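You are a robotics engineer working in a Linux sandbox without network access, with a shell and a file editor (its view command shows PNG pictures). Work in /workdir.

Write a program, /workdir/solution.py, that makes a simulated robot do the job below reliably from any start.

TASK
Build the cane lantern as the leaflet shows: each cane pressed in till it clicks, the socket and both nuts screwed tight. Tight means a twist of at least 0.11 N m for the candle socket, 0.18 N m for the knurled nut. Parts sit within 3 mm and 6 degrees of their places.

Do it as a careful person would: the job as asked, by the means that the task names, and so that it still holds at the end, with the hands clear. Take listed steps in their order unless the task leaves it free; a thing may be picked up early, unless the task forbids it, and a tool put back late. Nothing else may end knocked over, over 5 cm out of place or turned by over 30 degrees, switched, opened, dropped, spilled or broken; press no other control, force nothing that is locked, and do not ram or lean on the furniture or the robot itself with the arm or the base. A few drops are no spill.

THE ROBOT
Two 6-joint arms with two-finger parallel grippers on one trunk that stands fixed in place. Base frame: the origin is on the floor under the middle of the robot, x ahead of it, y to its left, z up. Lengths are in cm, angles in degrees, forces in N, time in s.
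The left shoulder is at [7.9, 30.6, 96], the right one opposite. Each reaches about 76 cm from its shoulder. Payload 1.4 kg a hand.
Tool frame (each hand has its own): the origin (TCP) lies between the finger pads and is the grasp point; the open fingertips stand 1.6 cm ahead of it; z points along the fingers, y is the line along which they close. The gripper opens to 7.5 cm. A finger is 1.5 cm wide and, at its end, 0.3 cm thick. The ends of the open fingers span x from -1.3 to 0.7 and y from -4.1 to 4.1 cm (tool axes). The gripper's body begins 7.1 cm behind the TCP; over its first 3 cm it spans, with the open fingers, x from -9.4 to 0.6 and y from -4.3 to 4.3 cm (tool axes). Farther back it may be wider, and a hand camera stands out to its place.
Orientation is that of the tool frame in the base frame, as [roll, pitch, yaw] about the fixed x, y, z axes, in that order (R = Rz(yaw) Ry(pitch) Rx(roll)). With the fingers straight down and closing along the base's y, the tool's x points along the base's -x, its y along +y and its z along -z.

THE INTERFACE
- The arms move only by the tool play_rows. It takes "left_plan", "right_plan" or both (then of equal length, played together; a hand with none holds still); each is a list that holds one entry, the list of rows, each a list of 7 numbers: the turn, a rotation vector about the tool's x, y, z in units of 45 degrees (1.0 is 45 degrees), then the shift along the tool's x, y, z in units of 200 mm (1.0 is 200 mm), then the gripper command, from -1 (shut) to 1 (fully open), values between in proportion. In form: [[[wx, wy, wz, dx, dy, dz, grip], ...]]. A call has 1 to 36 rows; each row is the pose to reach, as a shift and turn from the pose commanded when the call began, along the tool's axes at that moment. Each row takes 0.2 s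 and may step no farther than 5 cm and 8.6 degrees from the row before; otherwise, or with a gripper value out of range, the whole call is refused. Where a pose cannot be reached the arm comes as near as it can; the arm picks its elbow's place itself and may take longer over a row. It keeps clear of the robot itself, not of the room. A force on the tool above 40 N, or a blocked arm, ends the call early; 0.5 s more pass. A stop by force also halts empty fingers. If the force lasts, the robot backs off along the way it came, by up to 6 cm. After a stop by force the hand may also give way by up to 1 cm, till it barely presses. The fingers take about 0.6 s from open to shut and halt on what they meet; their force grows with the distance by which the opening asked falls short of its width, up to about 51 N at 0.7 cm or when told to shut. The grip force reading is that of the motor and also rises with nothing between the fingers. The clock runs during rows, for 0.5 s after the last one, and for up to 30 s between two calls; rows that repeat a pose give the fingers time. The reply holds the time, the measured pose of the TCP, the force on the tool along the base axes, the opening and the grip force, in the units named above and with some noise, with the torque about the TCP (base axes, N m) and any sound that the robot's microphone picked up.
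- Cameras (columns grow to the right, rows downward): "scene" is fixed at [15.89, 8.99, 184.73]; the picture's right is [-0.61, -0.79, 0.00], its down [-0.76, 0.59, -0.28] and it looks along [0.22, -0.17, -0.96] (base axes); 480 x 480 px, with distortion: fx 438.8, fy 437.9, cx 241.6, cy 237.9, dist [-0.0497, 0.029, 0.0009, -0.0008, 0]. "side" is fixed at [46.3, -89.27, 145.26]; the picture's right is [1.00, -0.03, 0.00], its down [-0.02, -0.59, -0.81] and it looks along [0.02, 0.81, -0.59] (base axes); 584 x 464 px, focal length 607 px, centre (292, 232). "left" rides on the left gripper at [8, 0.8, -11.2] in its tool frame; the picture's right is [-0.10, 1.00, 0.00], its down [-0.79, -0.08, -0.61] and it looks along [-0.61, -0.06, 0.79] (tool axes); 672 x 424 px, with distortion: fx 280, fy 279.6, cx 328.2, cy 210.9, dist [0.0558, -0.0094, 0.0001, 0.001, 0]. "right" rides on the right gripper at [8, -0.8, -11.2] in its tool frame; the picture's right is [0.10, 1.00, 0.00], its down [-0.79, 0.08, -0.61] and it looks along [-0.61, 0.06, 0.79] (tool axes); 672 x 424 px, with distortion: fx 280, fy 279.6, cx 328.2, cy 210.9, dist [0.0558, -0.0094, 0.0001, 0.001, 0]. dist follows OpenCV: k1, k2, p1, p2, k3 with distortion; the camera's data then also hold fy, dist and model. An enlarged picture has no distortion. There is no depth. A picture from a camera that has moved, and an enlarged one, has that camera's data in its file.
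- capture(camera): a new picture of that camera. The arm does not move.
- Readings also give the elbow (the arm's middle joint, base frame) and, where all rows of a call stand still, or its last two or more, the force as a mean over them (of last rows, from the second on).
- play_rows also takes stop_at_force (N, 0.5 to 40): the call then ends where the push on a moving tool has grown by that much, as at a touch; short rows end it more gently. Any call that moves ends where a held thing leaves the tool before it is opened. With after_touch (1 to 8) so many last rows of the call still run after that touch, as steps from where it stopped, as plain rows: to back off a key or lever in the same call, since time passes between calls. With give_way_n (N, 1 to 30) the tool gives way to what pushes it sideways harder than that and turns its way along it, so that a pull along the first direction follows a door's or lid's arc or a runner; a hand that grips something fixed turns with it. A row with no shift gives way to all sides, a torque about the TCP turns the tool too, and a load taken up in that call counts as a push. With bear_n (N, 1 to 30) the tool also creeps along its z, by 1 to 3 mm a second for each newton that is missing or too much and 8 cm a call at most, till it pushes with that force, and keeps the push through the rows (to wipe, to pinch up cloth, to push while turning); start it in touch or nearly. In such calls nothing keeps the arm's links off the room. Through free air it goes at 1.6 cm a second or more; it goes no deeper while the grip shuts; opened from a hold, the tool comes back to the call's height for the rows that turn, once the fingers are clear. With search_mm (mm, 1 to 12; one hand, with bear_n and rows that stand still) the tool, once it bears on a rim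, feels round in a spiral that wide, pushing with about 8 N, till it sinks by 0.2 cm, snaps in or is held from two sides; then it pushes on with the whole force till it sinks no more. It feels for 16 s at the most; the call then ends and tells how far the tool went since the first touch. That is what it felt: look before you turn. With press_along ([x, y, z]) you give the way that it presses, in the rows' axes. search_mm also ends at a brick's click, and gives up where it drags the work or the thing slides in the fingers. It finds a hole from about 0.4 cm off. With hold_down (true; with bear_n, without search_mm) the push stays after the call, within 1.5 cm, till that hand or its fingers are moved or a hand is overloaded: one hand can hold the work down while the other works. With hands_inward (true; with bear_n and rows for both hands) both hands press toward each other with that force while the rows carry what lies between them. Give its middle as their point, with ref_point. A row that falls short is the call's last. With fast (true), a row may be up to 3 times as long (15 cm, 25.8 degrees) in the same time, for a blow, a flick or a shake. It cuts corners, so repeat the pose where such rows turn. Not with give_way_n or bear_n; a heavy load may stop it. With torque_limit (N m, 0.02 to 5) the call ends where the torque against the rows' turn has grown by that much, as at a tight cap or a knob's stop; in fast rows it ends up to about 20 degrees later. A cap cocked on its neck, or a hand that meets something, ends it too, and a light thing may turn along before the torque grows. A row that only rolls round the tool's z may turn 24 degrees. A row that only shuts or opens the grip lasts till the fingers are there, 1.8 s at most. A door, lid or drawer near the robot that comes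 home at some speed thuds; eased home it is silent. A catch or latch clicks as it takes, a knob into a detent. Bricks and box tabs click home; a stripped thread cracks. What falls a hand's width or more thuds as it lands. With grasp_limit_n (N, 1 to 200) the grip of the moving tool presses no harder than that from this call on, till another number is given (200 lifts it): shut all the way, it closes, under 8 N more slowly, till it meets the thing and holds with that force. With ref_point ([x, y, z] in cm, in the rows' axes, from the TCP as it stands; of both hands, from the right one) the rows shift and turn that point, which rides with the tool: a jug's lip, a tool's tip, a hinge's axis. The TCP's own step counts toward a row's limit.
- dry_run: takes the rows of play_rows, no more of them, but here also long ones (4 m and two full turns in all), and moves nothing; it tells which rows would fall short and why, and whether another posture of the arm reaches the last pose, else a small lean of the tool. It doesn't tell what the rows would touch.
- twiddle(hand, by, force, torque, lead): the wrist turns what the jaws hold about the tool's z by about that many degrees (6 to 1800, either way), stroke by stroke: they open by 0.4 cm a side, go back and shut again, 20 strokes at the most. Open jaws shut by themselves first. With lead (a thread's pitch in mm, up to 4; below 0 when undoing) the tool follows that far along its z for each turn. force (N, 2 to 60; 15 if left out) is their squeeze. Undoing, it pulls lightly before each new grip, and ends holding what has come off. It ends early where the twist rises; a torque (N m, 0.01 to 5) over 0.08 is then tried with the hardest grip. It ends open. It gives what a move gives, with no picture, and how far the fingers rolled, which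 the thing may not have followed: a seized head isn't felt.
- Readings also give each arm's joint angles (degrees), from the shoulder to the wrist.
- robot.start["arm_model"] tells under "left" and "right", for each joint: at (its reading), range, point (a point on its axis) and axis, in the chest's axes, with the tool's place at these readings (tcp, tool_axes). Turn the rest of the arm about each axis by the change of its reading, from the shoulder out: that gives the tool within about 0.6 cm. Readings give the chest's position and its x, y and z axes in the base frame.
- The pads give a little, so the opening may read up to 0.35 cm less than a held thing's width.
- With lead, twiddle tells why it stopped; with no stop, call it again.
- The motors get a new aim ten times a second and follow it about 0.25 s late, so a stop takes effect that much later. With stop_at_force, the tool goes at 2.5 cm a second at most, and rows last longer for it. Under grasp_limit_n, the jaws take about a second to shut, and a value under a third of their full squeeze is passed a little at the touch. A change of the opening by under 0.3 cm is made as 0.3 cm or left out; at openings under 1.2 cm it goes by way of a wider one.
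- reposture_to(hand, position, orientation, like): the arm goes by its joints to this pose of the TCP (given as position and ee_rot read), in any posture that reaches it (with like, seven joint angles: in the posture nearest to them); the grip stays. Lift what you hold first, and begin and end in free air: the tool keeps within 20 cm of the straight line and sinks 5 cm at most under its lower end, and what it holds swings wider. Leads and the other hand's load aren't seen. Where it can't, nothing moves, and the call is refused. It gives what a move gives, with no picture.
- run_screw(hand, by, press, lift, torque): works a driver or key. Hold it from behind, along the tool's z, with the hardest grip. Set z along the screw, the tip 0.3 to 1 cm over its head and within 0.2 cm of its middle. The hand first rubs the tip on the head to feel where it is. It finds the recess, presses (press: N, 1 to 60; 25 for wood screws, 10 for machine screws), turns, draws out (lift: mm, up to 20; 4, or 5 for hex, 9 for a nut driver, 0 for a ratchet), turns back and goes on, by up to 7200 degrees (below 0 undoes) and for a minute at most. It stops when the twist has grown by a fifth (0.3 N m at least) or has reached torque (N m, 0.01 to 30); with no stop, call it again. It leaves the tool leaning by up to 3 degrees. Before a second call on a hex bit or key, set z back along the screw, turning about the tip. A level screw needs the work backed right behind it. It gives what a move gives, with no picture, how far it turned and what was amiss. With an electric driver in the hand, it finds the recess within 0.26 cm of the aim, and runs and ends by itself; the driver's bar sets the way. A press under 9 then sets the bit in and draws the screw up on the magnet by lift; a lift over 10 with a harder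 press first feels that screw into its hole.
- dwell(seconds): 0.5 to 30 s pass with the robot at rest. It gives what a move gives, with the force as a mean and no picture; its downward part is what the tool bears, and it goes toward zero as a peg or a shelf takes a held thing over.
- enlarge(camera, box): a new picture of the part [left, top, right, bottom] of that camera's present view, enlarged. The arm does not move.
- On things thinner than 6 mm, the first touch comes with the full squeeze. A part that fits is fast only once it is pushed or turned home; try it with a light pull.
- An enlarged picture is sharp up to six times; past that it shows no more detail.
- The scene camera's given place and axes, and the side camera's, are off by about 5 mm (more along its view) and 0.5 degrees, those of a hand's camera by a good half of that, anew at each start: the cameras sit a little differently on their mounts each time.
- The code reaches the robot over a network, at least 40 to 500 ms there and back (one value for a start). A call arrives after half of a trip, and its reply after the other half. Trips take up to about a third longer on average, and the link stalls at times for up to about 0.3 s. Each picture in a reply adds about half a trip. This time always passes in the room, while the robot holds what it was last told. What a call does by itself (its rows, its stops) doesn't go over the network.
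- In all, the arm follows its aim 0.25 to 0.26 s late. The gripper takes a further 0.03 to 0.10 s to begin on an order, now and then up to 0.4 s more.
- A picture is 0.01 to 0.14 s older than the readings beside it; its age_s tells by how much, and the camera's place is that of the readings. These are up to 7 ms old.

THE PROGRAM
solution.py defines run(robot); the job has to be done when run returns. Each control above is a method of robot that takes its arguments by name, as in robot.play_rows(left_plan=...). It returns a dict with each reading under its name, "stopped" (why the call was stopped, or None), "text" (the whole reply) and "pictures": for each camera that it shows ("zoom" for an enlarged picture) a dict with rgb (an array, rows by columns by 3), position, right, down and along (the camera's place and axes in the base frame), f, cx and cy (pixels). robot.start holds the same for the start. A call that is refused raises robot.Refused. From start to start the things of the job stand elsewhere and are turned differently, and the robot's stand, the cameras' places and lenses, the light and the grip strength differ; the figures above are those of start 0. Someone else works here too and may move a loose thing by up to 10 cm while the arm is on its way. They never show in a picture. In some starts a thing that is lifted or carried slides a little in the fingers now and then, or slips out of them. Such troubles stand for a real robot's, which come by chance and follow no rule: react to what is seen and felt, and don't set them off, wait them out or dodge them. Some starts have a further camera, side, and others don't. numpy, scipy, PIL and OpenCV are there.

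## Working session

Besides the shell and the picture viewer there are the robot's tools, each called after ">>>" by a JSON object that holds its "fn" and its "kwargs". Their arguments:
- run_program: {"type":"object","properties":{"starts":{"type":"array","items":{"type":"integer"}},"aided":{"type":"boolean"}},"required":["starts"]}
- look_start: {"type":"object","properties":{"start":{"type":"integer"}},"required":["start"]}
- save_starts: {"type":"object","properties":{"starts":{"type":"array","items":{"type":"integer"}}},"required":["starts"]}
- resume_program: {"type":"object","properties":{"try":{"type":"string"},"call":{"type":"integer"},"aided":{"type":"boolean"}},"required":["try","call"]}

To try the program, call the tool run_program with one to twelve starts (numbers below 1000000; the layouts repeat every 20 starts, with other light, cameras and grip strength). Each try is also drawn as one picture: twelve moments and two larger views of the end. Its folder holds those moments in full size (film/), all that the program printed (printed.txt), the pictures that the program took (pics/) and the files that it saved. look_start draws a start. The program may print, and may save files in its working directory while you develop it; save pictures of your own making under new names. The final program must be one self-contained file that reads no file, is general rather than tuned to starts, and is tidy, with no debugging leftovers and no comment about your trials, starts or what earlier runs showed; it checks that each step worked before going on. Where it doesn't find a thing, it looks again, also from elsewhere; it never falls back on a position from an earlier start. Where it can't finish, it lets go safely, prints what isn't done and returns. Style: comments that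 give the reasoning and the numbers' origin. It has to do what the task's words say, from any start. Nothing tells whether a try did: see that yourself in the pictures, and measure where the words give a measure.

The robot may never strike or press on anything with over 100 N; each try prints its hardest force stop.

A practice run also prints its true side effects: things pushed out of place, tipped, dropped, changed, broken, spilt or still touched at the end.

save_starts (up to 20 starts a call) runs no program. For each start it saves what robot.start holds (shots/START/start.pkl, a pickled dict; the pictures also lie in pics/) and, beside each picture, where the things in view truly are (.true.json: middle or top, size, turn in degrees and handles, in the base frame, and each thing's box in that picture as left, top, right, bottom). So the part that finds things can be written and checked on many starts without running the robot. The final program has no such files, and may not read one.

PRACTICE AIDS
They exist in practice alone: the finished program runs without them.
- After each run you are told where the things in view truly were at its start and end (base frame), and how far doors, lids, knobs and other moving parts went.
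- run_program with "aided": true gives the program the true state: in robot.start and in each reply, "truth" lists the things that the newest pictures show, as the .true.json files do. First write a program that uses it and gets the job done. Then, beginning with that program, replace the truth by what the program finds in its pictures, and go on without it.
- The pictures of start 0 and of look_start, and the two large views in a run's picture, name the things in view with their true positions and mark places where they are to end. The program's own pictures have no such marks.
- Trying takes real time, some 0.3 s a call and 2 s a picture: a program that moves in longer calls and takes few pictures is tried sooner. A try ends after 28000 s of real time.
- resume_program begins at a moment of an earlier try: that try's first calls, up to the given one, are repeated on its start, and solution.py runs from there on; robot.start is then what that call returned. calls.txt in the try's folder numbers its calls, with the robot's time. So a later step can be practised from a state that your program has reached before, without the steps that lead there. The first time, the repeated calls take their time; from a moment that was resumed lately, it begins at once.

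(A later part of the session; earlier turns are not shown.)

```bash
cd /workdir && cat src/h_hands.py src/i_build.py
```

```text
# ---------------------------------------------------------------- choosing how to hold a part

LEANS = (0, 10, 20, 30, 38, 45, 50, 53, 60)  # leaning forward reaches farther, but sees and steers less well
Plan = namedtuple('Plan', 'cost arm take put')  # take and put are poses of the hand


class Planner:
    """Weighs the ways in which a hand can get at a part: by reach, room and a free line of sight."""

    def __init__(self, bench):
        self.bench = bench

    def cost(self, arm, hand, opening, barrels, rise):
        """What it costs to have the hand at this pose and to come and go by way of the pose rise above it."""
        pinch = carried(hand, PINCH)
        roll = wrapped(heading_of(hand) - bearing(pinch - arm.shoulder))
        if abs(roll) > 112:
            return np.inf
        slack = arm.slack(hand)
        if slack < 0 or arm.slack(raised(hand, rise)) < 0:
            return np.inf
        points = np.vstack([hand_points(opening), hand_points(round(opening - 1.3, 1))])
        bulk = carried(hand, points)
        around = barrels[(flat_distance(barrels[:, :3], pinch) > barrels[:, 2]) & (barrels[:, 4] > bulk[:, 2].min())]
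        way = [hand] + self.bench.climb(arm, raised(hand, rise), self.bench.headroom(), points)[:-1]
        room = min(min(clearance(carried(T, points), around) for T in way), bulk[points[:, 2] < -5, 2].min() - self.bench.table)
        if room < 0.2:
            return np.inf
        eye = carried(raised(hand, rise), arm.seat[:3, 3])
        below = pinch - np.linspace(0, min(pinch[2] - self.bench.table - 0.5, 6), 5)[:, None] * UP
        return max(0, 15 - slack) / 8 + abs(roll) / 75 + 2 * max(0, 1.3 - room) ** 2 + 1.5 * hidden(eye, below, around)

    def ways(self, arm, name, pose, hold, rise):
        """The costs and hand poses of one hold on a part at pose, for each turn at which the part looks the same."""
        grasp = grasp_of(name)
        here = name in self.bench.poses and flat_distance(self.bench.poses[name][:3, 3], pose[:3, 3]) < 0.1
        barrels = self.bench.barrels([] if here else [name], near=pose[:3, 3])
        hands = [pose @ upright(0, yaw) @ hold for yaw in np.arange(0, 359, grasp.period or 7.5)]
        swing = bearing(pose[:3, 3] - arm.shoulder)
        hands.sort(key=lambda hand: wrapped(heading_of(hand) - swing))
        return [(self.cost(arm, hand, grasp.opening, barrels, rise), hand) for hand in hands]

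    def best_way(self, *how):
        return min(self.ways(*how), key=lambda way: way[0])

    def stroke(self, *how):
        """The best arc for screwing, clockwise from above: its cost, the hand at its start, and its angle."""
        ways, best = self.ways(*how), (np.inf, None, 0)
        for first, last in product(range(len(ways)), repeat=2):
            if 4 <= first - last <= 18:
                angle = 7.5 * (first - last)
                cost = max(way[0] for way in ways[last:first + 1]) + 150 / angle
                best = min(best, (cost, ways[first][1], angle), key=lambda arc: arc[0])
        return best

    @staticmethod
    def holds(name, lean):
        grasp = grasp_of(name)
        return [pinching(grasp.pinch + grasp.tip * UP, heading, lean) for heading in grasp.headings]

    def plan(self, name, start, end, most_lean, arms=None, screwed=False):
        """The cheapest way to bring a part from one pose to another, or None.  It has to stay upright, so the
        hand leans alike at both."""
        best = Plan(np.inf, None, None, None)
        for lean, arm in product([lean for lean in LEANS if lean <= most_lean], arms or self.bench.arms):
            for hold in self.holds(name, lean) if lean_cost(lean) < best.cost else ():
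                take = self.best_way(arm, name, start, hold, rise_over(name))
                if take[0] + lean_cost(lean) < best.cost:
                    put = (self.stroke if screwed else self.best_way)(arm, name, end, hold, rise_over(name))
                    best = min(best, Plan(take[0] + put[0] + lean_cost(lean), arm, take[1], put[1]), key=lambda p: p.cost)
        return best if best.arm else None

    def free_places(self, radius, without, gap):
        """Places on the table where a thing of this radius has a gap to all else."""
        top = self.bench.top_view
        inside = (top.distance_to(~top.top | ~top.likely) > radius + 1.5) & (np.abs(top.grid[..., 1]) < 50)
        places = top.along_ray(top.grid[::4, ::4][inside[::4, ::4]], 0) - self.bench.scene_error
        places[:, 2] = self.bench.table
        barrels = self.bench.barrels(without)
        return places[(flat_distance(places[:, None], barrels[:, :3]) - barrels[:, 2]).min(1) > radius + gap]


def lean_cost(lean):
    return (lean / 22) ** 2


def rise_over(name):
    """How far above its grip the hand has to be for the fingertips to clear the part."""
    return SHAPES[kind_of(name)].height - grasp_of(name).tip + 2


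# ---------------------------------------------------------------- taking and putting

class Hands:
    """The motions that all steps are made of.  A hand pose that is planned on a thing goes along with it."""

    def __init__(self, bench):
        self.bench = bench

    def approach(self, arm, name, marker, hand):
        """Hover over a part, look at the thing that marks its place, and come down with the fingers open."""
        bench, grasp, rise = self.bench, grasp_of(name), rise_over(name)
        planned = bench.poses[marker]
        bench.travel(arm, raised(hand, rise), grasp.opening)
        bench.spot(arm, marker, 1.5)
        moved = bench.poses[marker] @ inv(planned) @ hand
        if flat_distance(moved[:3, 3], hand[:3, 3]) > 1.5:
            raise Setback('the %s has shifted, so its grasp is planned anew' % marker)
        hand = frame(moved[:3, 3], rot((heading_of(moved) - heading_of(hand)) * UP) @ hand[:3, :3]) @ frame([0, -arm.middle, 0])
        arm.move(raised(hand, rise), speed=3)
        for height in [h for h in (2.0, 1.0, 0.4) if h < rise] + [0.0]:
            arm.steer(raised(hand, height))

    def close_on(self, arm, name, pose):
        """Shut the fingers on a part at pose.  They draw it into their middle plane."""
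        grasp = grasp_of(name)
        arm.grip(0, grasp.force)
        if not grasp.width - 0.5 < arm.width < grasp.width + 0.3:
            arm.grip(grasp.opening)
            raise Lost('the fingers closed to %.1f cm on the %s' % (arm.width, name))
        arm.held = inv(arm.pose) @ pose
        arm.held[1, 3] += arm.middle - self.pinch_in_hand(arm, name)[1]

    @staticmethod
    def pinch_in_hand(arm, name):
        grasp = grasp_of(name)
        pinches = [carried(arm.held @ upright(0, yaw), grasp.pinch + grasp.tip * UP) for yaw in np.arange(0, 359, grasp.period or 360)]
        return min(pinches, key=lambda point: np.linalg.norm(point - PINCH))

    def lift(self, arm, name, shape, height):
        """Lift what the fingers have closed on, and see how it sits in them."""
        arm.name, arm.load, arm.weight = name, shape, grasp_of(name).weight
        arm.move(raised(arm.pose, height), speed=4)
        if self.look_in_hand(arm) > 0.7 and not grasp_of(name).period:
            arm.middle += 0.5 * (self.pinch_in_hand(arm, name)[1] - arm.middle)

    def look_in_hand(self, arm, view=None):
        """Measure how the load sits in the fingers, with a wider search if it seems to have slid."""
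        guess, about = arm.pose @ arm.held, arm.pose @ frame(PINCH)
        view = view or arm.look(carried(guess, arm.load.hull(1.0)))
        fit = Fit(view, arm.load, guess, IN_HAND, 0.5, about)
        if fit.support < 0.6:
            wide = Fit(view, arm.load, guess, np.multiply(IN_HAND, [3, 1, 4, 1, 4, 1]), 1.5, about)
            fit = wide if wide.support > fit.support + 0.15 else fit
        if fit.support > 0.45:
            arm.held = inv(arm.pose) @ fit.pose
        return fit.support

    @staticmethod
    def holding_at(arm, hand, place):
        """The pose nearest to hand that has the load stand at place, or at a turn of it that looks the same."""
        load, period = inv(place) @ hand @ arm.held, grasp_of(arm.name).period
        yaw = bearing((rot(np.degrees(np.cross(load[:3, 2], UP))) @ load[:3, :3])[:, 0])
        return place @ upright(0, yaw - wrapped(yaw, period) if period else yaw) @ inv(arm.held)

    def let_go(self, arm):
        arm.grip(grasp_of(arm.name).opening)
        name, arm.name, arm.load = arm.name, None, None
        arm.move(raised(arm.pose, rise_over(name)), speed=5)

    def set_down(self, arm, hand, place):
        """Stand the load on the table, which may be half a centimetre from where it is thought to be."""
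        name, shape, goal = arm.name, arm.load, self.holding_at(arm, hand, place)
        self.bench.travel(arm, raised(goal, 1.8))
        self.look_in_hand(arm)
        goal = self.holding_at(arm, hand, place)
        arm.steer(raised(goal, 1.0))
        self.feel_down(arm, goal, 0.9, -1.0)
        arm.weight = 0.0
        arm.steer(raised(arm.pose, -0.1), learn=False)
        self.bench.poses[name], self.bench.shapes[name] = levelled(arm.pose @ arm.held, self.bench.table), shape
        self.let_go(arm)

    @staticmethod
    def height_over(arm, goal):
        return carried(arm.pose, arm.tip[:3, 3])[2] - carried(goal, arm.tip[:3, 3])[2]

    def feel_down(self, arm, goal, start, end):
        """Sink from start to end above goal, or till the tool no longer follows.  Returns the height reached."""
        for height in np.linspace(start, end, int(np.ceil((start - end) / 0.35)) + 1)[1:]:
            arm.steer(raised(goal, height), learn=False)
            if self.height_over(arm, goal) > height + 0.3:
                break
        return self.height_over(arm, goal)

    def aim(self, arm, marker, hand, seat):
        """See the load and the thing that takes it in one picture, so that the arm's errors cancel out."""
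        bench = self.bench
        view = arm.look(np.vstack([carried(bench.poses[marker], bench.shapes[marker].hull(0.8)),
                                   carried(arm.pose @ arm.held, arm.load.hull(0.8))]))
        self.look_in_hand(arm, view)
        bench.spot(arm, marker, 1.0, view)
        return self.holding_at(arm, hand, bench.poses[marker] @ frame(seat))

    def come_over(self, arm, marker, hand, seat, hover):
        """Bring the load hover above its seat, after a look from on high at whether the seat is still there."""
        bench = self.bench
        goal = self.holding_at(arm, hand, bench.poses[marker] @ frame(seat))
        high = bench.climb(arm, goal, bench.headroom())[-1]
        places = [frame(high[:3, 3] - back * toward(heading_of(high)), high[:3, :3]) for back in (0, 3, 6, 9)]
        views = [arm.view_from(T, arm.width) for T in places]
        rim = carried(bench.poses[marker], bench.shapes[marker].hull(0))
        shown = [view.shows(view.project(rim)).mean() - 0.05 * k - (arm.slack(T) < 0) for k, (view, T) in enumerate(zip(views, places))]
        bench.travel(arm, places[np.argmax(shown)])
        bench.spot(arm, marker, 2.5)
        goal = self.holding_at(arm, hand, bench.poses[marker] @ frame(seat))
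        bench.travel(arm, raised(goal, hover))

    def lower_into(self, arm, marker, hand, seat, fitting, hover):
        """Start the load in its seat.  Returns the hand's pose for the load right home."""
        self.come_over(arm, marker, hand, seat, hover)
        for attempt in range(6):
            goal = self.aim(arm, marker, hand, seat)
            arm.steer(raised(goal, hover - 0.4))
            if hover > fitting.mouth + 2:
                arm.steer(raised(goal, fitting.mouth + 1.3))
            arm.steer(raised(goal, fitting.mouth + 0.8))
            # Should the pictures mislead, later attempts try round about the place that they tell.
            aside = np.r_[0.05 * attempt * toward(135 * attempt) * (attempt > 1), 0, 0, 0]
            goal = nudged(self.aim(arm, marker, hand, seat), aside)
            arm.settle(raised(goal, fitting.mouth + 0.35))
            height = self.feel_down(arm, goal, fitting.mouth + 0.35, -0.3)
            for force in (3, 5, 5, 5):
                if height < fitting.rest + 0.1:
                    break
                arm.press(raised(goal, height - 0.1), force)
                before, height = height, self.height_over(arm, goal)
                if force == 5 and before - height < 0.1:
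                    break
            if height < fitting.rest + min(0.35, (fitting.mouth - fitting.rest) / 2):
                return goal
            arm.steer(raised(goal, height), learn=False)
            hover = fitting.mouth + 1.5
            arm.move(raised(goal, hover), speed=3)
        raise Setback('the %s would not go in' % arm.name)

    def snap_in(self, arm, goal):
        """Press a cane home.  Its click comes at 13 to 18 N."""
        for force in (9, 13, 16, 19, 23, 28):
            arm.press(goal, force)
            if arm.reply.get('heard') and 'snap' in arm.reply['heard']:
                break
        arm.steer(goal, learn=False)
        return 'snap' in str(arm.reply.get('heard')) or force < 28

    @staticmethod
    def turn(arm, hand, first, last, press=0.0, **options):
        """Swing the hand clockwise, from first to last degrees past this pose, about the upright axis between its
        pads, and press down along it.  False if it was stopped."""
        axis = frame(carried(hand, PINCH + [0, arm.middle, 0]))
        angles = np.linspace(first, last, int(np.ceil(abs(last - first) / 7.6)) + 1)
        rows = [arm.sprung(raised(arm.as_read(axis @ upright(0, -angle) @ inv(axis) @ hand), -0.2), -press * UP, PINCH)
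                for angle in angles]
        return arm.play(arm.line(arm.command, rows[0], 4) + rows[1:] + rows[-1:], **options)

    def screw(self, arm, hand, angle, idle):
        """One stroke, in pieces so that the lantern is not swung far once the part is down.  True if it is down.

        idle collects the twists read in free turns: they are the wrist's own friction.
        """
        for first in np.arange(0, angle, 22.5):
            self.turn(arm, hand, first, min(first + 22.5, angle), press=6, torque_limit=0.15)
            if arm.reply['stopped'] or arm.twist > np.median(idle) + 0.1:
                return True
            idle.append(arm.twist)
        return False

    def pull_tight(self, arm, hand, twist):
        """Inch on till the twist has risen well past the one asked.  Returns the most that it reached.

        The foot alone would turn along at about 0.16 N m; pressed down with 14 N it holds three times that.
        """
        most = 0.0
        for first in range(0, 30, 2):
            self.turn(arm, hand, first, first + 2, press=14)
            most = max(most, arm.twist)
            if most > twist:
                break
        return most


# ---------------------------------------------------------------- the job

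THREAD_PITCH = 0.125
HALVES = (range(1, 7), range(8, 14))  # the stations on either side of the line through the posts


class Builder:
    """The leaflet's steps.  Each can be begun again after a setback."""

    def __init__(self, robot):
        self.arms = [Arm(robot, side) for side in ('right', 'left')]
        self.bench = Bench(robot, self.arms)
        self.planner, self.hands = Planner(self.bench), Hands(self.bench)
        self.fitted = {}  # the parts on the lantern, with their seats in its frame
        self.racked = {arm.side: list(range(6)) for arm in self.arms}
        self.halves = None

    # Keeping the books

    def loose(self):
        return [name for name in LOOSE if name not in self.fitted]

    def note_fitted(self, name, seat):
        self.fitted[name] = seat
        shape = BARE_FOOT
        for station in HOLES:
            if 'cane %d' % station not in self.fitted:
                shape += FOOT_HOLE.at(STATIONS[station])
        for part, place in self.fitted.items():
            added = SHAPES[kind_of(part)].at(place)
            shape += added.as_screen() if kind_of(part) in ('socket', 'candle', 'glass', 'nut') else added
        self.bench.shapes['foot'] = shape

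    def seat_of(self, name, station=None):
        return FITTINGS[kind_of(name)].seat * UP + (0 if station is None else STATIONS[station])

    def on_lantern(self, seat):
        return levelled(self.bench.poses['foot'], self.bench.table) @ frame(seat)

    # Making room

    def strain(self, places, yaw):
        """How hard the arms would have to stretch for a lantern at each of these places.

        With the fingers nearly upright they reach about 46 cm for screwing and 50 cm for pressing; within 36 cm
        of the trunk they have little room.
        """
        stations = places[:, None] + carried(upright(0, yaw), STATIONS)
        right, left = (flat_distance(stations, arm.shoulder) for arm in self.arms)
        centre = np.min([flat_distance(places, arm.shoulder) for arm in self.arms], 0)
        posts = np.minimum(right, left)[:, list(POSTS)].max(1)
        canes = np.min([np.maximum(right[:, a].max(1), left[:, b].max(1)) for a, b in (HALVES, HALVES[::-1])], 0)
        cramped = 36 - flat_distance(places, np.zeros(3))
        return sum((excess.clip(0) / 3.5) ** 2 for excess in (centre - 45, posts - 46, canes - 50, cramped))

    def in_the_way(self, places):
        """For each loose part, whether it stands too near a lantern at each of these places."""
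        return {name: flat_distance(places, self.bench.poses[name][:3, 3]) < PLATE_RADIUS + SHAPES[kind_of(name)].radius + 2
                for name in self.loose()}

    def place_foot(self):
        """Stand the foot where both arms can work on it, clearing as few things away as may be."""
        bench = self.bench
        bench.look_out('foot')
        start = levelled(bench.poses['foot'], bench.table)
        places = self.planner.free_places(PLATE_RADIUS, ['foot'] + self.loose(), 5)
        crowd = sum(self.in_the_way(places).values())
        sites = [(cost, upright(place, yaw)) for yaw in range(0, 180, 15)
                 for cost, place in zip(self.strain(places, yaw) + 1.2 * crowd + 0.8, places) if cost < 8]
        sites.sort(key=lambda site: site[0])
        staying = self.strain(start[None, :3, 3], bearing(start[:3, 0]))[0]
        for cost, site in sites[:60]:
            if cost > staying:
                return
            blockers = [name for name, near in self.in_the_way(site[:3, 3]).items() if near]
            with bench.leaving_out(blockers):
                if not self.plan_foot(site):
                    continue
            for name in blockers:
                self.shift(name, site)
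            bench.look_out('foot')
            plan = self.plan_foot(site)
            if plan:
                self.take('foot', plan)
                return self.hands.set_down(plan.arm, plan.put, site)
        raise Setback('there is no place for the foot')

    def plan_foot(self, site):
        return self.planner.plan('foot', levelled(self.bench.poses['foot'], self.bench.table), site, 45)

    def shift(self, name, site):
        """Move a loose part to a free place within easy reach and clear of the lantern's site."""
        self.bench.look_out(name)
        start = levelled(self.bench.poses[name], self.bench.table)
        for place in self.parking_places(name, start, site):
            plan = self.planner.plan(name, start, place, 60)
            if plan:
                self.take(name, plan)
                return self.hands.set_down(plan.arm, plan.put, place)
        raise Setback('the %s cannot be got at' % name)

    def parking_places(self, name, start, site):
        radius = SHAPES[kind_of(name)].radius
        places = self.planner.free_places(radius, [name], 3)
        places = places[flat_distance(places, site[:3, 3]) > PLATE_RADIUS + radius + 4]
        barrels = np.vstack([self.bench.barrels([name]), [*site[:2, 3], PLATE_RADIUS, 0, 0]])
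        gap = (flat_distance(places[:, None], barrels[:, :3]) - barrels[:, 2]).min(1) - radius
        reach = flat_distance(places, self.bench.nearest_arm(start[:3, 3]).shoulder)
        cost = (np.abs(reach - 40) - 5).clip(0) / 3 + (7 - gap).clip(0) / 2 + flat_distance(places, start[:3, 3]) / 20
        return [frame(place, start[:3, :3]) for place in places[np.argsort(cost)[:40:2]]]

    # Taking a part and fitting it

    def take(self, name, plan):
        bench = self.bench
        self.hands.approach(plan.arm, name, name, plan.take)
        self.hands.close_on(plan.arm, name, bench.poses[name])
        del bench.poses[name]
        self.hands.lift(plan.arm, name, bench.shapes[name], 2.5)

    def fetch(self, name, seat):
        """Take a loose part in a hold that suits its seat, first bringing it nearer if there is none."""
        bench, screwed = self.bench, FITTINGS[kind_of(name)].twist > 0
        for most_lean in (20 if screwed else 30, 45):
            bench.look_out(name)
            plan = self.planner.plan(name, levelled(bench.poses[name], bench.table), self.on_lantern(seat), most_lean, screwed=screwed)
            if plan:
                self.take(name, plan)
                return plan
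            if most_lean < 45:
                self.shift(name, bench.poses['foot'])
        raise Setback('the %s cannot be brought to its place' % name)

    def hover_over(self, name, seat):
        """The height over its seat at which a part clears all that stands under it."""
        radius, lantern = SHAPES[kind_of(name)].radius, self.bench.shapes['foot']
        tops = [b[4] for b in lantern.barrels + lantern.screens if flat_distance(seat, b[:3]) < radius + b[2]]
        return max(FITTINGS[kind_of(name)].mouth, max(tops) - seat[2]) + 1.5

    def fit(self, name, station=None):
        """Put a part in its place.  One that is screwed gets its first turn before it is let go."""
        seat, fitting, hands = self.seat_of(name, station), FITTINGS[kind_of(name)], self.hands
        plan = self.fetch(name, seat)
        arm = plan.arm
        goal = hands.lower_into(arm, 'foot', plan.put, seat, fitting, self.hover_over(name, seat))
        resting = raised(goal, hands.height_over(arm, goal))
        if fitting.twist:
            hold = inv(self.on_lantern(seat)) @ plan.put
            angle = self.planner.stroke(arm, name, self.on_lantern(seat), hold, rise_over(name))[2]
            hands.screw(arm, resting, angle, [0.05])
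            resting = arm.pose
        arm.steer(resting, learn=False)
        hands.let_go(arm)
        self.note_fitted(name, seat)

    def fit_cane(self, side):
        """Press the nearest cane of an arm's rack into the farthest free hole of its half, so that none of
        them stands in the camera's way."""
        bench, hands, rack = self.bench, self.hands, side + ' rack'
        arm = next(arm for arm in self.arms if arm.side == side)
        free = [k for k in self.halves[side] if 'cane %d' % k not in self.fitted]
        station = max(free, key=lambda k: flat_distance(self.on_lantern(STATIONS[k])[:3, 3], arm.shoulder))
        name, seat, place = 'cane %d' % station, self.seat_of('cane', station), min(self.racked[side])
        start = levelled(bench.poses[rack], bench.table) @ frame(RACK_PLACES[place])
        plan = self.planner.plan(name, start, self.on_lantern(seat), 45, [arm])
        if not plan:
            raise Setback('a cane is out of reach')
        hands.approach(arm, name, rack, plan.take)
        hands.close_on(arm, name, bench.poses[rack] @ frame(RACK_PLACES[place]))
        self.racked[side].remove(place)
        bench.shapes[rack] = rack_with(self.racked[side])
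        hands.lift(arm, name, CANE, RACK_TOP + 1)
        goal = hands.lower_into(arm, 'foot', plan.put, seat, FITTINGS['cane'], self.hover_over(name, seat))
        if not hands.snap_in(arm, goal):
            raise Setback('a cane did not click')
        hands.let_go(arm)
        self.note_fitted(name, seat)

    def share_out_holes(self):
        def stretch(halves):
            return max(flat_distance(carried(self.bench.poses['foot'], STATIONS[half]), arm.shoulder).max()
                       for arm, half in zip(self.arms, halves))
        self.halves = dict(zip(('right', 'left'), min((HALVES, HALVES[::-1]), key=stretch)))

    def tighten(self, name):
        """Screw a part down stroke by stroke.  Pressing on it keeps the foot from turning along."""
        bench, hands, seat = self.bench, self.hands, self.fitted[name]
        grasp, fitting = grasp_of(name), FITTINGS[kind_of(name)]
        options = [(*self.planner.stroke(arm, name, self.on_lantern(seat), self.planner.holds(name, lean)[0], rise_over(name)), arm, lean)
                   for arm in self.arms for lean in LEANS[:6]]
        cost, hand, angle, arm, _ = min(options, key=lambda option: option[0] + lean_cost(option[4]))
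        if hand is None:
            raise Setback('the %s is out of reach' % name)
        hold, height = inv(self.on_lantern(seat)) @ hand @ frame([0, -arm.middle, 0]), fitting.rest
        hands.approach(arm, name, 'foot', raised(hand, height))
        idle, down = [0.05], False
        for _ in range(int(4000 / angle)):
            arm.grip(0, 200 if down else 30)
            start = self.on_lantern(seat) @ hold
            start = raised(start, hands.height_over(arm, start))
            if down:
                tight = hands.pull_tight(arm, start, np.median(idle) + 1.3 * fitting.twist + 0.1) - np.median(idle)
                down = False
            else:
                tight, down = 0.0, hands.screw(arm, start, angle, idle)
            arm.steer(arm.pose, learn=False)
            arm.grip(grasp.opening)
            if tight > fitting.twist + 0.06:
                return arm.move(raised(arm.pose, rise_over(name)), speed=5)
            height = max(0.0, height - THREAD_PITCH * angle / 360)
            bench.spot(arm, 'foot', 1.5)
            start = raised(self.on_lantern(seat) @ hold, height)
            hands.turn(arm, start, wrapped(heading_of(start) - heading_of(arm.pose)), 0)
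        raise Setback('the %s does not get tight' % name)

    def prepare(self):
        self.bench.survey(list(self.bench.shapes))
        self.bench.calibrate()

    def steps(self):
        return [('finding the parts', self.prepare), ('the foot', self.place_foot),
                ('the socket', lambda: self.fit('socket')), ('tightening the socket', lambda: self.tighten('socket')),
                ('the candle', lambda: self.fit('candle')), ('the glass', lambda: self.fit('glass')),
                ('sharing', self.share_out_holes),
                *[('a cane', lambda side=side: self.fit_cane(side)) for side in ('right', 'left') for _ in range(6)],
                ('the ring', lambda: self.fit('ring')),
                ('nut 1', lambda: self.fit('nut 1', 0)), ('tightening nut 1', lambda: self.tighten('nut 1')),
                ('nut 2', lambda: self.fit('nut 2', 7)), ('tightening nut 2', lambda: self.tighten('nut 2'))]
```

```bash
cd /workdir && cat dev_hooks.py x11.py lib.py; ls runs | tail -12; ls runs/024_start0 | head -30
```

```text
# ======================================================= DEV HOOKS
import pickle,base64,time,sys,traceback
np.set_printoptions(precision=2,suppress=True,linewidth=200)
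class D: n=0;pic=0;plays=[];t=0;truth=None;ck=0;save=True
def log(*a):
    with open('log.txt','a') as f: print('[%d %.0fs]'%(D.n,D.t),*a,file=f)
def fm(T): return '%s yaw %.1f tilt %.1f'%(T[:3,3],bearing(T[:3,0]),tilt_of(T))
class Spy:
    def __init__(s,r): s.r=r;s.start=r.start;s.Refused=r.Refused
    def __getattr__(s,k):
        def call(**kw):
            rep=getattr(s.r,k)(**kw);D.n+=1;D.t=rep.get('time',D.t);D.truth=rep.get('truth',D.truth)
            extra={a:b for a,b in rep.items() if not a.startswith(('left_','right_','chest')) and a not in('time','text','pictures','truth') and b is not None and 'joints allow' not in a and k not in('enlarge','capture')}
            if extra: log('  ',k,extra)
            return rep
        return call
def overlay(fit):
    im=fit.view.rgb[...,::-1].copy()
    for c in fit.view.fingers:
        p=fit.view.project(c);cv2.polylines(im,[np.int32(p[ConvexHull(p).vertices])],True,(255,128,0),1)
    if hasattr(fit,'on_edge'):
      for p,o in zip(fit.pixels,fit.on_edge): cv2.circle(im,tuple(np.int32(p*16)),12,(0,255,0) if o else (0,0,255),-1,cv2.LINE_AA,4)
    return im
_fi=Fit.__init__
def _fit(s,view,shape,*a,**k):
    _fi(s,view,shape,*a,**k);D.pic+=1;nm='f%04d_%d.jpg'%(D.n,D.pic)
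    log('   fit',nm,'r%.1f'%shape.radius,'sup %.2f n %d'%(s.support,s.count),'step',s.step)
    if D.save: cv2.imwrite(nm,overlay(s),[cv2.IMWRITE_JPEG_QUALITY,80])
Fit.__init__=_fit
_pl=Arm.play
def _play(s,commands,*a,**k):
    q0=s.q.copy();r=_pl(s,commands,*a,**k)
    D.plays.append((s.side,D.n,q0,[s.solve(c)[0] for c in commands[-4:]],s.solve(s.read)[0],s.q.copy(),k));return r
Arm.play=_play
def shot(robot,cam,pts,name):
    v=View(robot.start0['pictures'][cam]) if hasattr(robot,'start0') and 0 else D.cams.get(cam)
    if v is None: return
    p=robot.enlarge(camera=cam,box=v.box_round(pts))['pictures']['zoom'];cv2.imwrite('s%04d_%s.jpg'%(D.n,name),p['rgb'][...,::-1])
def checkpoint(obj,name):
    import io
    class P(pickle.Pickler):
        def persistent_id(s,o): return 'robot' if isinstance(o,Spy) else None
        def reducer_override(s,o):
            if type(o).__name__ in CLS and not isinstance(o,type): return (dict,(),None,None,iter([('__cls',type(o).__name__),('__d',{k:v for k,v in o.__dict__.items() if k not in('_tones','warm','green','light')})]))
            return NotImplemented
    b=io.BytesIO();P(b).dump((obj,D.n,D.cams));import zlib;open('ck_%s.pkl'%name,'wb').write(zlib.compress(b.getvalue(),1));log('CHECKPOINT',name,'call',D.n)
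CLS=('Bench','Arm','Shape','View','TopView','Builder','Grasp','Hold','Calibration','Hands','Planner')
def restore(robot,path):
    import io,zlib
    class U(pickle.Unpickler):
        def persistent_load(s,i): return robot
    memo={}
    def fix(o):
        if id(o) in memo: return memo[id(o)]
        if isinstance(o,dict) and '__cls' in o:
            c=globals()[o['__cls']];n=c.__new__(c);memo[id(o)]=n;n.__dict__.update({k:fix(v) for k,v in o['__d'].items()})
            if c is View:n._tones=None
            return n
        if isinstance(o,dict): return {k:fix(v) for k,v in o.items()}
        if isinstance(o,(list,tuple)): return type(o)(fix(v) for v in o)
        return o
    raw=U(io.BytesIO(zlib.decompress(open(path,'rb').read()))).load();obj,D.n,D.cams=fix(raw);return obj
def dev_run(body):
    def run(robot):
        spy=Spy(robot);D.cams={c:View(p) for c,p in robot.start.get('pictures',{}).items() if c in('scene','side')};D.truth=robot.start.get('truth')
        try: body(spy)
        except Exception: log(traceback.format_exc())
        pickle.dump(D.plays,open('plays.pkl','wb'))
    return run
def tr(name):
    for t in D.truth or []:
        if t['name']==name: return {k:v for k,v in t.items() if k not in('name','box','size','foot_top_z')}
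def sync(h,robot,n):
    D.n=n
    for a in h.arms: a.take_readings(robot.start);a.command=a.read.copy();a.opening=a.width;a.load=None
def ty(n): return (tr(n) or {}).get('yaw')

def _wrap(cls,name,before=None,after=None):
    f=getattr(cls,name);static=isinstance(cls.__dict__[name],staticmethod)
    def g(*a,**k):
        if before: log(name+'>',*before(*a,**k))
        r=f(*a,**k)
        if after: log('  '+name,*after(r,*a,**k))
        return r
    setattr(cls,name,staticmethod(g) if static else g)
TN={'foot':'lantern foot','ring':'lantern ring','socket':'candle socket','candle':'short candle','glass':'lantern glass','cane':'lantern cane'}
def tnear(name,p):
    c=[t for t in D.truth or [] if t['name']==TN.get(kind_of(name),name)]
    if not c: return ''
    t=min(c,key=lambda t:flat_distance(t['centre'],p));return 'TRUE %s z%s yaw %s tilt %s'%(t['centre'][:2],t['foot_top_z'],t['yaw'],t['tilt'])
def _miss(arm,goal): return gap_to(goal@arm.tip,arm.pose@arm.tip)
_wrap(Arm,'steer',after=lambda r,s,goal,**k:('z %.2f'%(goal@s.tip)[2,3],'miss',_miss(s,goal)))
_wrap(Arm,'press',after=lambda r,s,goal,F:(F,'z %.2f'%(goal@s.tip)[2,3],'miss',_miss(s,goal),'F',s.reply[s.side+'_contact_force']))
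_wrap(Arm,'grip',after=lambda r,s,*a:(a,'width',s.width))
_wrap(Bench,'spot',after=lambda r,s,arm,name,*a:(name,fm(s.poses[name]),tnear(name,s.poses[name][:3,3])))
_wrap(Hands,'look_in_hand',after=lambda r,s,arm,*a:(arm.name,'sup %.2f'%r,fm(arm.pose@arm.held),'pinch',s.pinch_in_hand(arm,arm.name),'mid %.2f'%arm.middle,tnear(arm.name,arm.pose[:3,3])))
_wrap(Hands,'approach',before=lambda s,arm,name,marker,hand:(arm.side,name,hand[:3,3],'heading %.0f lean %.0f'%(heading_of(hand),180-tilt_of(hand))))
_wrap(Hands,'lower_into',before=lambda s,arm,marker,hand,*a:(arm.side,arm.name,hand[:3,3],'heading %.0f lean %.0f'%(heading_of(hand),180-tilt_of(hand))),after=lambda r,s,arm,*a:('height %.2f'%s.height_over(arm,r),))
_wrap(Hands,'turn',after=lambda r,arm,hand,a,b,**k:(r,'%.0f-%.0f'%(a,b),k.get('press',''),'lag %.1f'%wrapped(heading_of(arm.pose)-heading_of(hand)+b),'off',carried(arm.pose,PINCH)-carried(hand,PINCH),'M %.2f'%arm.twist))
def drive(robot,B,first=0,last=99):
    for i,(what,step) in enumerate(B.steps()):
        if first<=i<=last:
            log('=== STEP',i,what);D.save=i>0;step();checkpoint(B,'%02d'%i)
def resume(robot,run,step):
    B=restore(robot,glob.glob('/workdir/runs/%s_*/ck_%02d.pkl'%(run,step))[0]);return B
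import glob
@dev_run
def run(robot):
    drive(robot,Builder(robot))
import glob,pickle,sys,time,json
for _f in sorted(glob.glob('/workdir/src/[a-x]_*.py')): exec(compile(open(_f).read(),_f,'exec'))
np.set_printoptions(precision=2,suppress=True,linewidth=160)
def overlay(fit,im=None):
    im=fit.view.rgb[...,::-1].copy() if im is None else im
    for c in fit.view.fingers:
        p=fit.view.project(c);cv2.polylines(im,[np.int32(p[ConvexHull(p).vertices])],True,(255,128,0),1)
    if hasattr(fit,'on_edge'):
      for p,o in zip(fit.pixels,fit.on_edge): cv2.circle(im,tuple(np.int32(p*16)),12,(0,255,0) if o else (0,0,255),-1,cv2.LINE_AA,4)
    return im
class FakeRobot:
    def __init__(s,st): s.start=st
def scatter(series,xr,yr,title='',size=(440,300)):
    im=np.full((size[1],size[0],3),255,np.uint8);X=lambda x:int((x-xr[0])/(xr[1]-xr[0])*size[0]);Y=lambda y:int((yr[1]-y)/(yr[1]-yr[0])*size[1])
    cv2.line(im,(0,Y(0)),(size[0],Y(0)),(150,)*3);cv2.line(im,(X(0),0),(X(0),size[1]),(150,)*3);cv2.rectangle(im,(0,0),(size[0]-1,size[1]-1),(0,0,0))
    for (xs,ys),c in zip(series,[(255,0,0),(0,0,255),(0,160,0),(0,0,0)]):
        for x,y in zip(xs,ys): cv2.circle(im,(X(x),Y(y)),2,c,-1)
    cv2.putText(im,'%s x%s y%s'%(title,xr,yr),(4,14),0,.45,(0,0,0));return im
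019_start0
020_start0
021_start0
022_start0
022_start13
022_start4
023_start0
023_start4
023_start9
024_start0
024_start13
024_start4
calls.txt
ck_00.pkl
ck_01.pkl
ck_02.pkl
ck_03.pkl
ck_04.pkl
ck_05.pkl
ck_06.pkl
ck_07.pkl
f0069_55.jpg
f0072_56.jpg
f0075_57.jpg
f0083_58.jpg
f0085_59.jpg
f0096_60.jpg
f0098_61.jpg
f0106_62.jpg
f0108_63.jpg
f0108_64.jpg
f0118_65.jpg
f0121_66.jpg
f0129_67.jpg
f0131_68.jpg
f0134_69.jpg
f0134_70.jpg
f0137_71.jpg
f0137_72.jpg
f0157_73.jpg
f0171_74.jpg
f0181_75.jpg
```

View /workdir/start0/pics/000_scene.png

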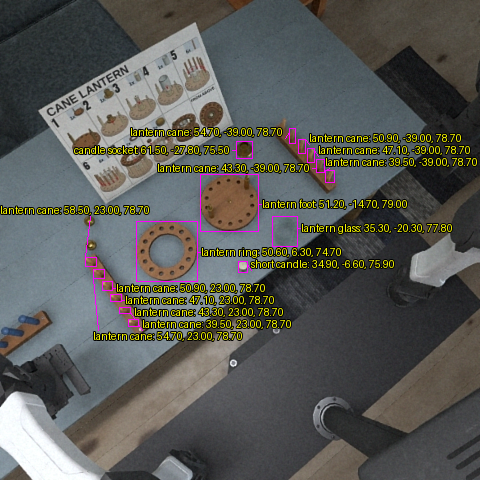

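```bash
cd /workdir && awk '/=== STEP 4/,/=== STEP 6/' runs/024_start0/log.txt | grep -v "steer" | cut -c1-210 | head -60; ls runs/024_start0 | grep "^f0[23]" | tr '\n' ' '
```

```text
[283 526s] === STEP 4 the candle
[285 529s]    fit f0285_84.jpg r1.1 sup 1.00 n 67 step [-0.4   0.65  0.17 -0.02  0.02 -0.  ]
[285 529s]   spot candle [35.85 -6.41 74.16] yaw -0.0 tilt 0.0 TRUE [34.9, -6.6] z[74.0, 77.9] yaw 107.0 tilt 0
[285 529s] approach> right candle [35.72 -6.52 77.87] heading 37 lean 10
[288 537s]    fit f0288_85.jpg r1.1 sup 1.00 n 67 step [ 0.05  0.01  0.21  0.07  0.01 -0.  ]
[288 537s]   spot candle [35.9  -6.41 74.2 ] yaw -0.0 tilt 0.1 TRUE [34.9, -6.6] z[74.0, 77.9] yaw 107.0 tilt 0
[294 546s]   grip (0, 15) width 2.07
[296 548s]    fit f0296_86.jpg r1.1 sup 0.80 n 30 step [-0.05  0.01 -0.03  0.02 -0.53 -0.01]
[296 548s]   look_in_hand candle sup 0.80 [35.73 -6.64 76.46] yaw -0.1 tilt 0.1 pinch [-0.08  0.    1.35] mid -0.01 TRUE [34.7, -6.8] z[76.2, 80.1] yaw 107.0 tilt 1
[296 548s] lower_into> right candle [40.01  4.95 80.87] heading 47 lean 10
[298 551s]    fit f0298_87.jpg r7.8 sup 0.93 n 440 step [ 0.08 -0.01  0.07 -0.04 -0.2   0.1 ]
[298 551s]   spot foot [40.12  5.15 74.06] yaw 106.8 tilt 0.2 TRUE [39.0, 5.2] z[74.0, 84.0] yaw 108.0 tilt 0
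[300 554s]    fit f0300_88.jpg r1.1 sup 0.43 n 35 step [ 0.24  0.03 -0.17 -0.1   3.11  0.03]
[300 554s]    fit f0300_89.jpg r1.1 sup 0.55 n 55 step [ 1.65  0.04  0.25  0.04  8.24 -0.03]
[300 554s]   look_in_hand candle sup 0.43 [40.25  4.99 80.45] yaw 8.9 tilt 0.4 pinch [-0.08  0.    1.35] mid -0.00 TRUE [39.0, 5.0] z[80.2, 84.1] yaw 116.0 tilt 1
[300 554s]    fit f0300_90.jpg r7.8 sup 0.93 n 451 step [-0.04 -0.02  0.07  0.01 -0.21 -0.21]
[300 554s]   spot foot [40.15  5.12 74.06] yaw 106.6 tilt 0.2 TRUE [39.0, 5.2] z[74.0, 84.0] yaw 108.0 tilt 0
[303 557s]    fit f0303_91.jpg r1.1 sup 0.29 n 35 step [ 0.24  0.06 -0.15 -0.29  2.9   0.09]
[303 557s]    fit f0303_92.jpg r1.1 sup 0.60 n 50 step [ 1.62 -0.02 -0.24 -0.07  4.89  0.04]
[303 557s]   look_in_hand candle sup 0.60 [39.01  3.67 79.63] yaw 9.1 tilt 4.8 pinch [ 1.57 -0.02  1.11] mid -0.00 TRUE [39.0, 5.1] z[79.4, 83.4] yaw 116.0 tilt 1
[303 557s]    fit f0303_93.jpg r7.8 sup 0.90 n 453 step [-0.05 -0.05  0.03  0.01 -0.18 -0.03]
[303 557s]   spot foot [40.21  5.08 74.02] yaw 106.6 tilt 0.2 TRUE [39.0, 5.2] z[74.0, 84.0] yaw 108.0 tilt 0
[309 565s]   press 3 z 78.78 miss [ 0.14  0.09  0.08  0.44 -0.26  0.08] F [-1.5, -0.6, 1.4]
[310 566s]   press 5 z 78.76 miss [ 0.11  0.1   0.07  0.2  -0.08  0.08] F [-2.9, -2.0, 3.5]
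[313 570s]    fit f0313_94.jpg r1.1 sup 0.39 n 57 step [ 0.47  0.04  0.03 -0.32  1.7   0.26]
[313 570s]    fit f0313_95.jpg r1.1 sup 0.42 n 55 step [ 0.48  0.03 -0.07 -0.3   3.05  0.22]
[313 570s]   look_in_hand candle sup 0.39 [40.21  4.92 79.83] yaw 9.2 tilt 0.3 pinch [ 1.57 -0.02  1.11] mid -0.00 TRUE [40.1, 6.3] z[79.7, 83.8] yaw 117.0 tilt 4
[313 570s]    fit f0313_96.jpg r7.8 sup 0.93 n 399 step [ 0.01  0.04  0.06 -0.01 -0.22 -0.07]
[313 570s]   spot foot [40.17  5.08 74.05] yaw 106.5 tilt 0.2 TRUE [39.0, 5.2] z[74.0, 84.0] yaw 108.0 tilt 0
[316 573s]    fit f0316_97.jpg r1.1 sup 0.40 n 55 step [ 0.37  0.03  0.06 -0.19  0.39  0.15]
[316 573s]    fit f0316_98.jpg r1.1 sup 0.50 n 64 step [ 1.38  0.01 -0.2  -0.07 10.62  0.08]
[316 573s]   look_in_hand candle sup 0.40 [40.2   4.97 79.5 ] yaw 9.3 tilt 0.2 pinch [ 1.57 -0.02  1.11] mid -0.00 TRUE [40.1, 6.3] z[79.4, 83.5] yaw 117.0 tilt 4
[316 573s]    fit f0316_99.jpg r7.8 sup 0.92 n 396 step [ 0.02  0.04  0.03  0.01 -0.22  0.09]
[316 573s]   spot foot [40.13  5.09 74.02] yaw 106.6 tilt 0.2 TRUE [39.0, 5.2] z[74.0, 84.0] yaw 108.0 tilt 0
[320 578s]   press 3 z 78.86 miss [ 0.    0.06 -0.03  0.08 -0.04 -0.23] F [-1.6, -2.4, 1.8]
[321 580s]   press 5 z 78.74 miss [-0.01  0.05  0.06  0.15  0.04 -0.3 ] F [-0.3, -0.3, 4.0]
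[324 583s]    fit f0324_100.jpg r1.1 sup 0.37 n 54 step [ 0.26  0.02  0.03 -0.24  0.6   0.16]
[324 583s]    fit f0324_101.jpg r1.1 sup 0.51 n 67 step [ 1.44 -0.02  0.1   0.13  3.42 -0.1 ]
[324 583s]   look_in_hand candle sup 0.37 [39.97  4.84 79.76] yaw 8.9 tilt 0.7 pinch [ 1.57 -0.02  1.11] mid -0.00 TRUE [39.9, 6.1] z[79.6, 83.7] yaw 116.0 tilt 4
[324 583s]    fit f0324_102.jpg r7.8 sup 0.93 n 400 step [ 0.05 -0.01  0.06 -0.01 -0.25 -0.  ]
[324 583s]   spot foot [40.12  5.14 74.05] yaw 106.6 tilt 0.2 TRUE [39.0, 5.2] z[74.0, 84.0] yaw 108.0 tilt 0
[327 586s]    fit f0327_103.jpg r1.1 sup 0.34 n 56 step [ 0.31 -0.08  0.1   0.3   0.01 -0.31]
[327 586s]    fit f0327_104.jpg r1.1 sup 0.47 n 64 step [ 1.38 -0.02 -0.14 -0.08  9.77  0.01]
[327 586s]   look_in_hand candle sup 0.34 [40.1   4.98 79.59] yaw 9.0 tilt 0.3 pinch [ 1.57 -0.02  1.11] mid -0.00 TRUE [40.1, 6.3] z[79.5, 83.6] yaw 116.0 tilt 4
[327 586s]    fit f0327_105.jpg r7.8 sup 0.92 n 396 step [-0.01  0.02  0.01 -0.01 -0.19  0.07]
[327 586s]   spot foot [40.1   5.12 74.  ] yaw 106.7 tilt 0.2 TRUE [39.0, 5.2] z[74.0, 84.0] yaw 108.0 tilt 0
[331 591s]   press 3 z 78.75 miss [ 0.11  0.08  0.09  0.5  -0.32 -0.02] F [0.1, 0.8, 3.2]
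[332 593s]   press 5 z 78.74 miss [ 0.08  0.07  0.07  0.41 -0.25  0.08] F [1.5, 2.2, 6.1]
[335 596s]    fit f0335_106.jpg r1.1 sup 0.38 n 55 step [ 0.38  0.02  0.04 -0.27  1.03  0.19]
[335 596s]    fit f0335_107.jpg r1.1 sup 0.45 n 64 step [ 1.31  0.   -0.03  0.02 10.43 -0.01]
[335 596s]   look_in_hand candle sup 0.38 [40.09  4.82 79.88] yaw 9.2 tilt 0.2 pinch [ 1.57 -0.02  1.11] mid -0.00 TRUE [40.0, 6.2] z[79.7, 83.8] yaw 117.0 tilt 4
[335 596s]    fit f0335_108.jpg r7.8 sup 0.94 n 397 step [-0.05 -0.04  0.06 -0.   -0.26 -0.1 ]
[335 596s]   spot foot [40.15  5.08 74.05] yaw 106.6 tilt 0.3 TRUE [39.0, 5.2] z[74.0, 84.0] yaw 108.0 tilt 0
[338 599s]    fit f0338_109.jpg r1.1 sup 0.32 n 56 step [ 0.29 -0.06  0.1   0.04 -0.22 -0.12]
[338 599s]    fit f0338_110.jpg r1.1 sup 0.47 n 55 step [ 0.64 -0.02 -0.21 -0.1   4.97  0.02]
[338 599s]   look_in_hand candle sup 0.47 [39.67  4.43 79.94] yaw 9.1 tilt 4.5 pinch [ 2.21 -0.04  0.77] mid -0.00 TRUE [40.2, 6.4] z[79.7, 83.8] yaw 117.0 tilt 5
[338 599s]    fit f0338_111.jpg r7.8 sup 0.93 n 399 step [ 0.05  0.03  0.02  0.03 -0.23 -0.03]
[338 599s]   spot foot [40.11  5.12 74.01] yaw 106.5 tilt 0.2 TRUE [39.0, 5.2] z[74.0, 84.0] yaw 108.0 tilt 0
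[345 608s]   press 3 z 79.14 miss [-0.31 -0.11 -0.39 -0.46  0.6   0.19] F [1.1, 0.6, 0.2]
[346 610s]   press 5 z 78.65 miss [-0.21 -0.02 -0.83 -0.09  0.44 -0.08] F [0.6, 0.9, 0.9]
f0201_77.jpg f0211_78.jpg f0221_79.jpg f0241_80.jpg f0251_81.jpg f0261_82.jpg f0271_83.jpg f0285_84.jpg f0288_85.jpg f0296_86.jpg f0298_87.jpg f0300_88.jpg f0300_89.jpg f0300_90.jpg f0303_91.jpg f0303_92.jpg f0303_93.jpg f0313_94.jpg f0313_95.jpg f0313_96.jpg f0316_97.jpg f0316_98.jpg f0316_99.jpg f0324_100.jpg f0324_101.jpg f0324_102.jpg f0327_103.jpg f0327_104.jpg f0327_105.jpg f0335_106.jpg f0335_107.jpg f0335_108.jpg f0338_109.jpg f0338_110.jpg f0338_111.jpg f0352_112.jpg f0355_113.jpg f0363_114.jpg f0365_115.jpg f0367_116.jpg f0367_117.jpg f0367_118.jpg f0371_119.jpg f0371_120.jpg f0385_121.jpg f0393_122.jpg f0395_123.jpg f0397_124.jpg f0397_125.jpg f0397_126.jpg 
```

```bash
cd /workdir && cat mont.py; R=runs/024_start0; python3 mont.py tmp/m.jpg 3 0.6 $R/f0288_85.jpg $R/f0296_86.jpg $R/f0300_88.jpg $R/f0363_114.jpg $R/f0367_116.jpg $R/f0393_122.jpg $R/f0397_124.jpg $R/f0385_121.jpg $R/f0395_123.jpg
```

```text
import sys, numpy as np
from PIL import Image, ImageDraw
def mont(files, out, cols=2, scale=1.0, label=True):
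    ims=[Image.open(f).convert('RGB') for f in files]
    if scale!=1: ims=[i.resize((int(i.width*scale),int(i.height*scale)),Image.LANCZOS) for i in ims]
    w=max(i.width for i in ims);h=max(i.height for i in ims)
    rows=(len(ims)+cols-1)//cols
    M=Image.new('RGB',(w*cols,h*rows))
    for k,i in enumerate(ims):
        if label: ImageDraw.Draw(i).text((3,3),files[k].split('/')[-1] if 'shots' not in files[k] else files[k],fill=(255,255,0))
        M.paste(i,((k%cols)*w,(k//cols)*h))
    M.save(out)
if __name__=='__main__':
    mont(sys.argv[4:],sys.argv[1],int(sys.argv[2]),float(sys.argv[3]))
```

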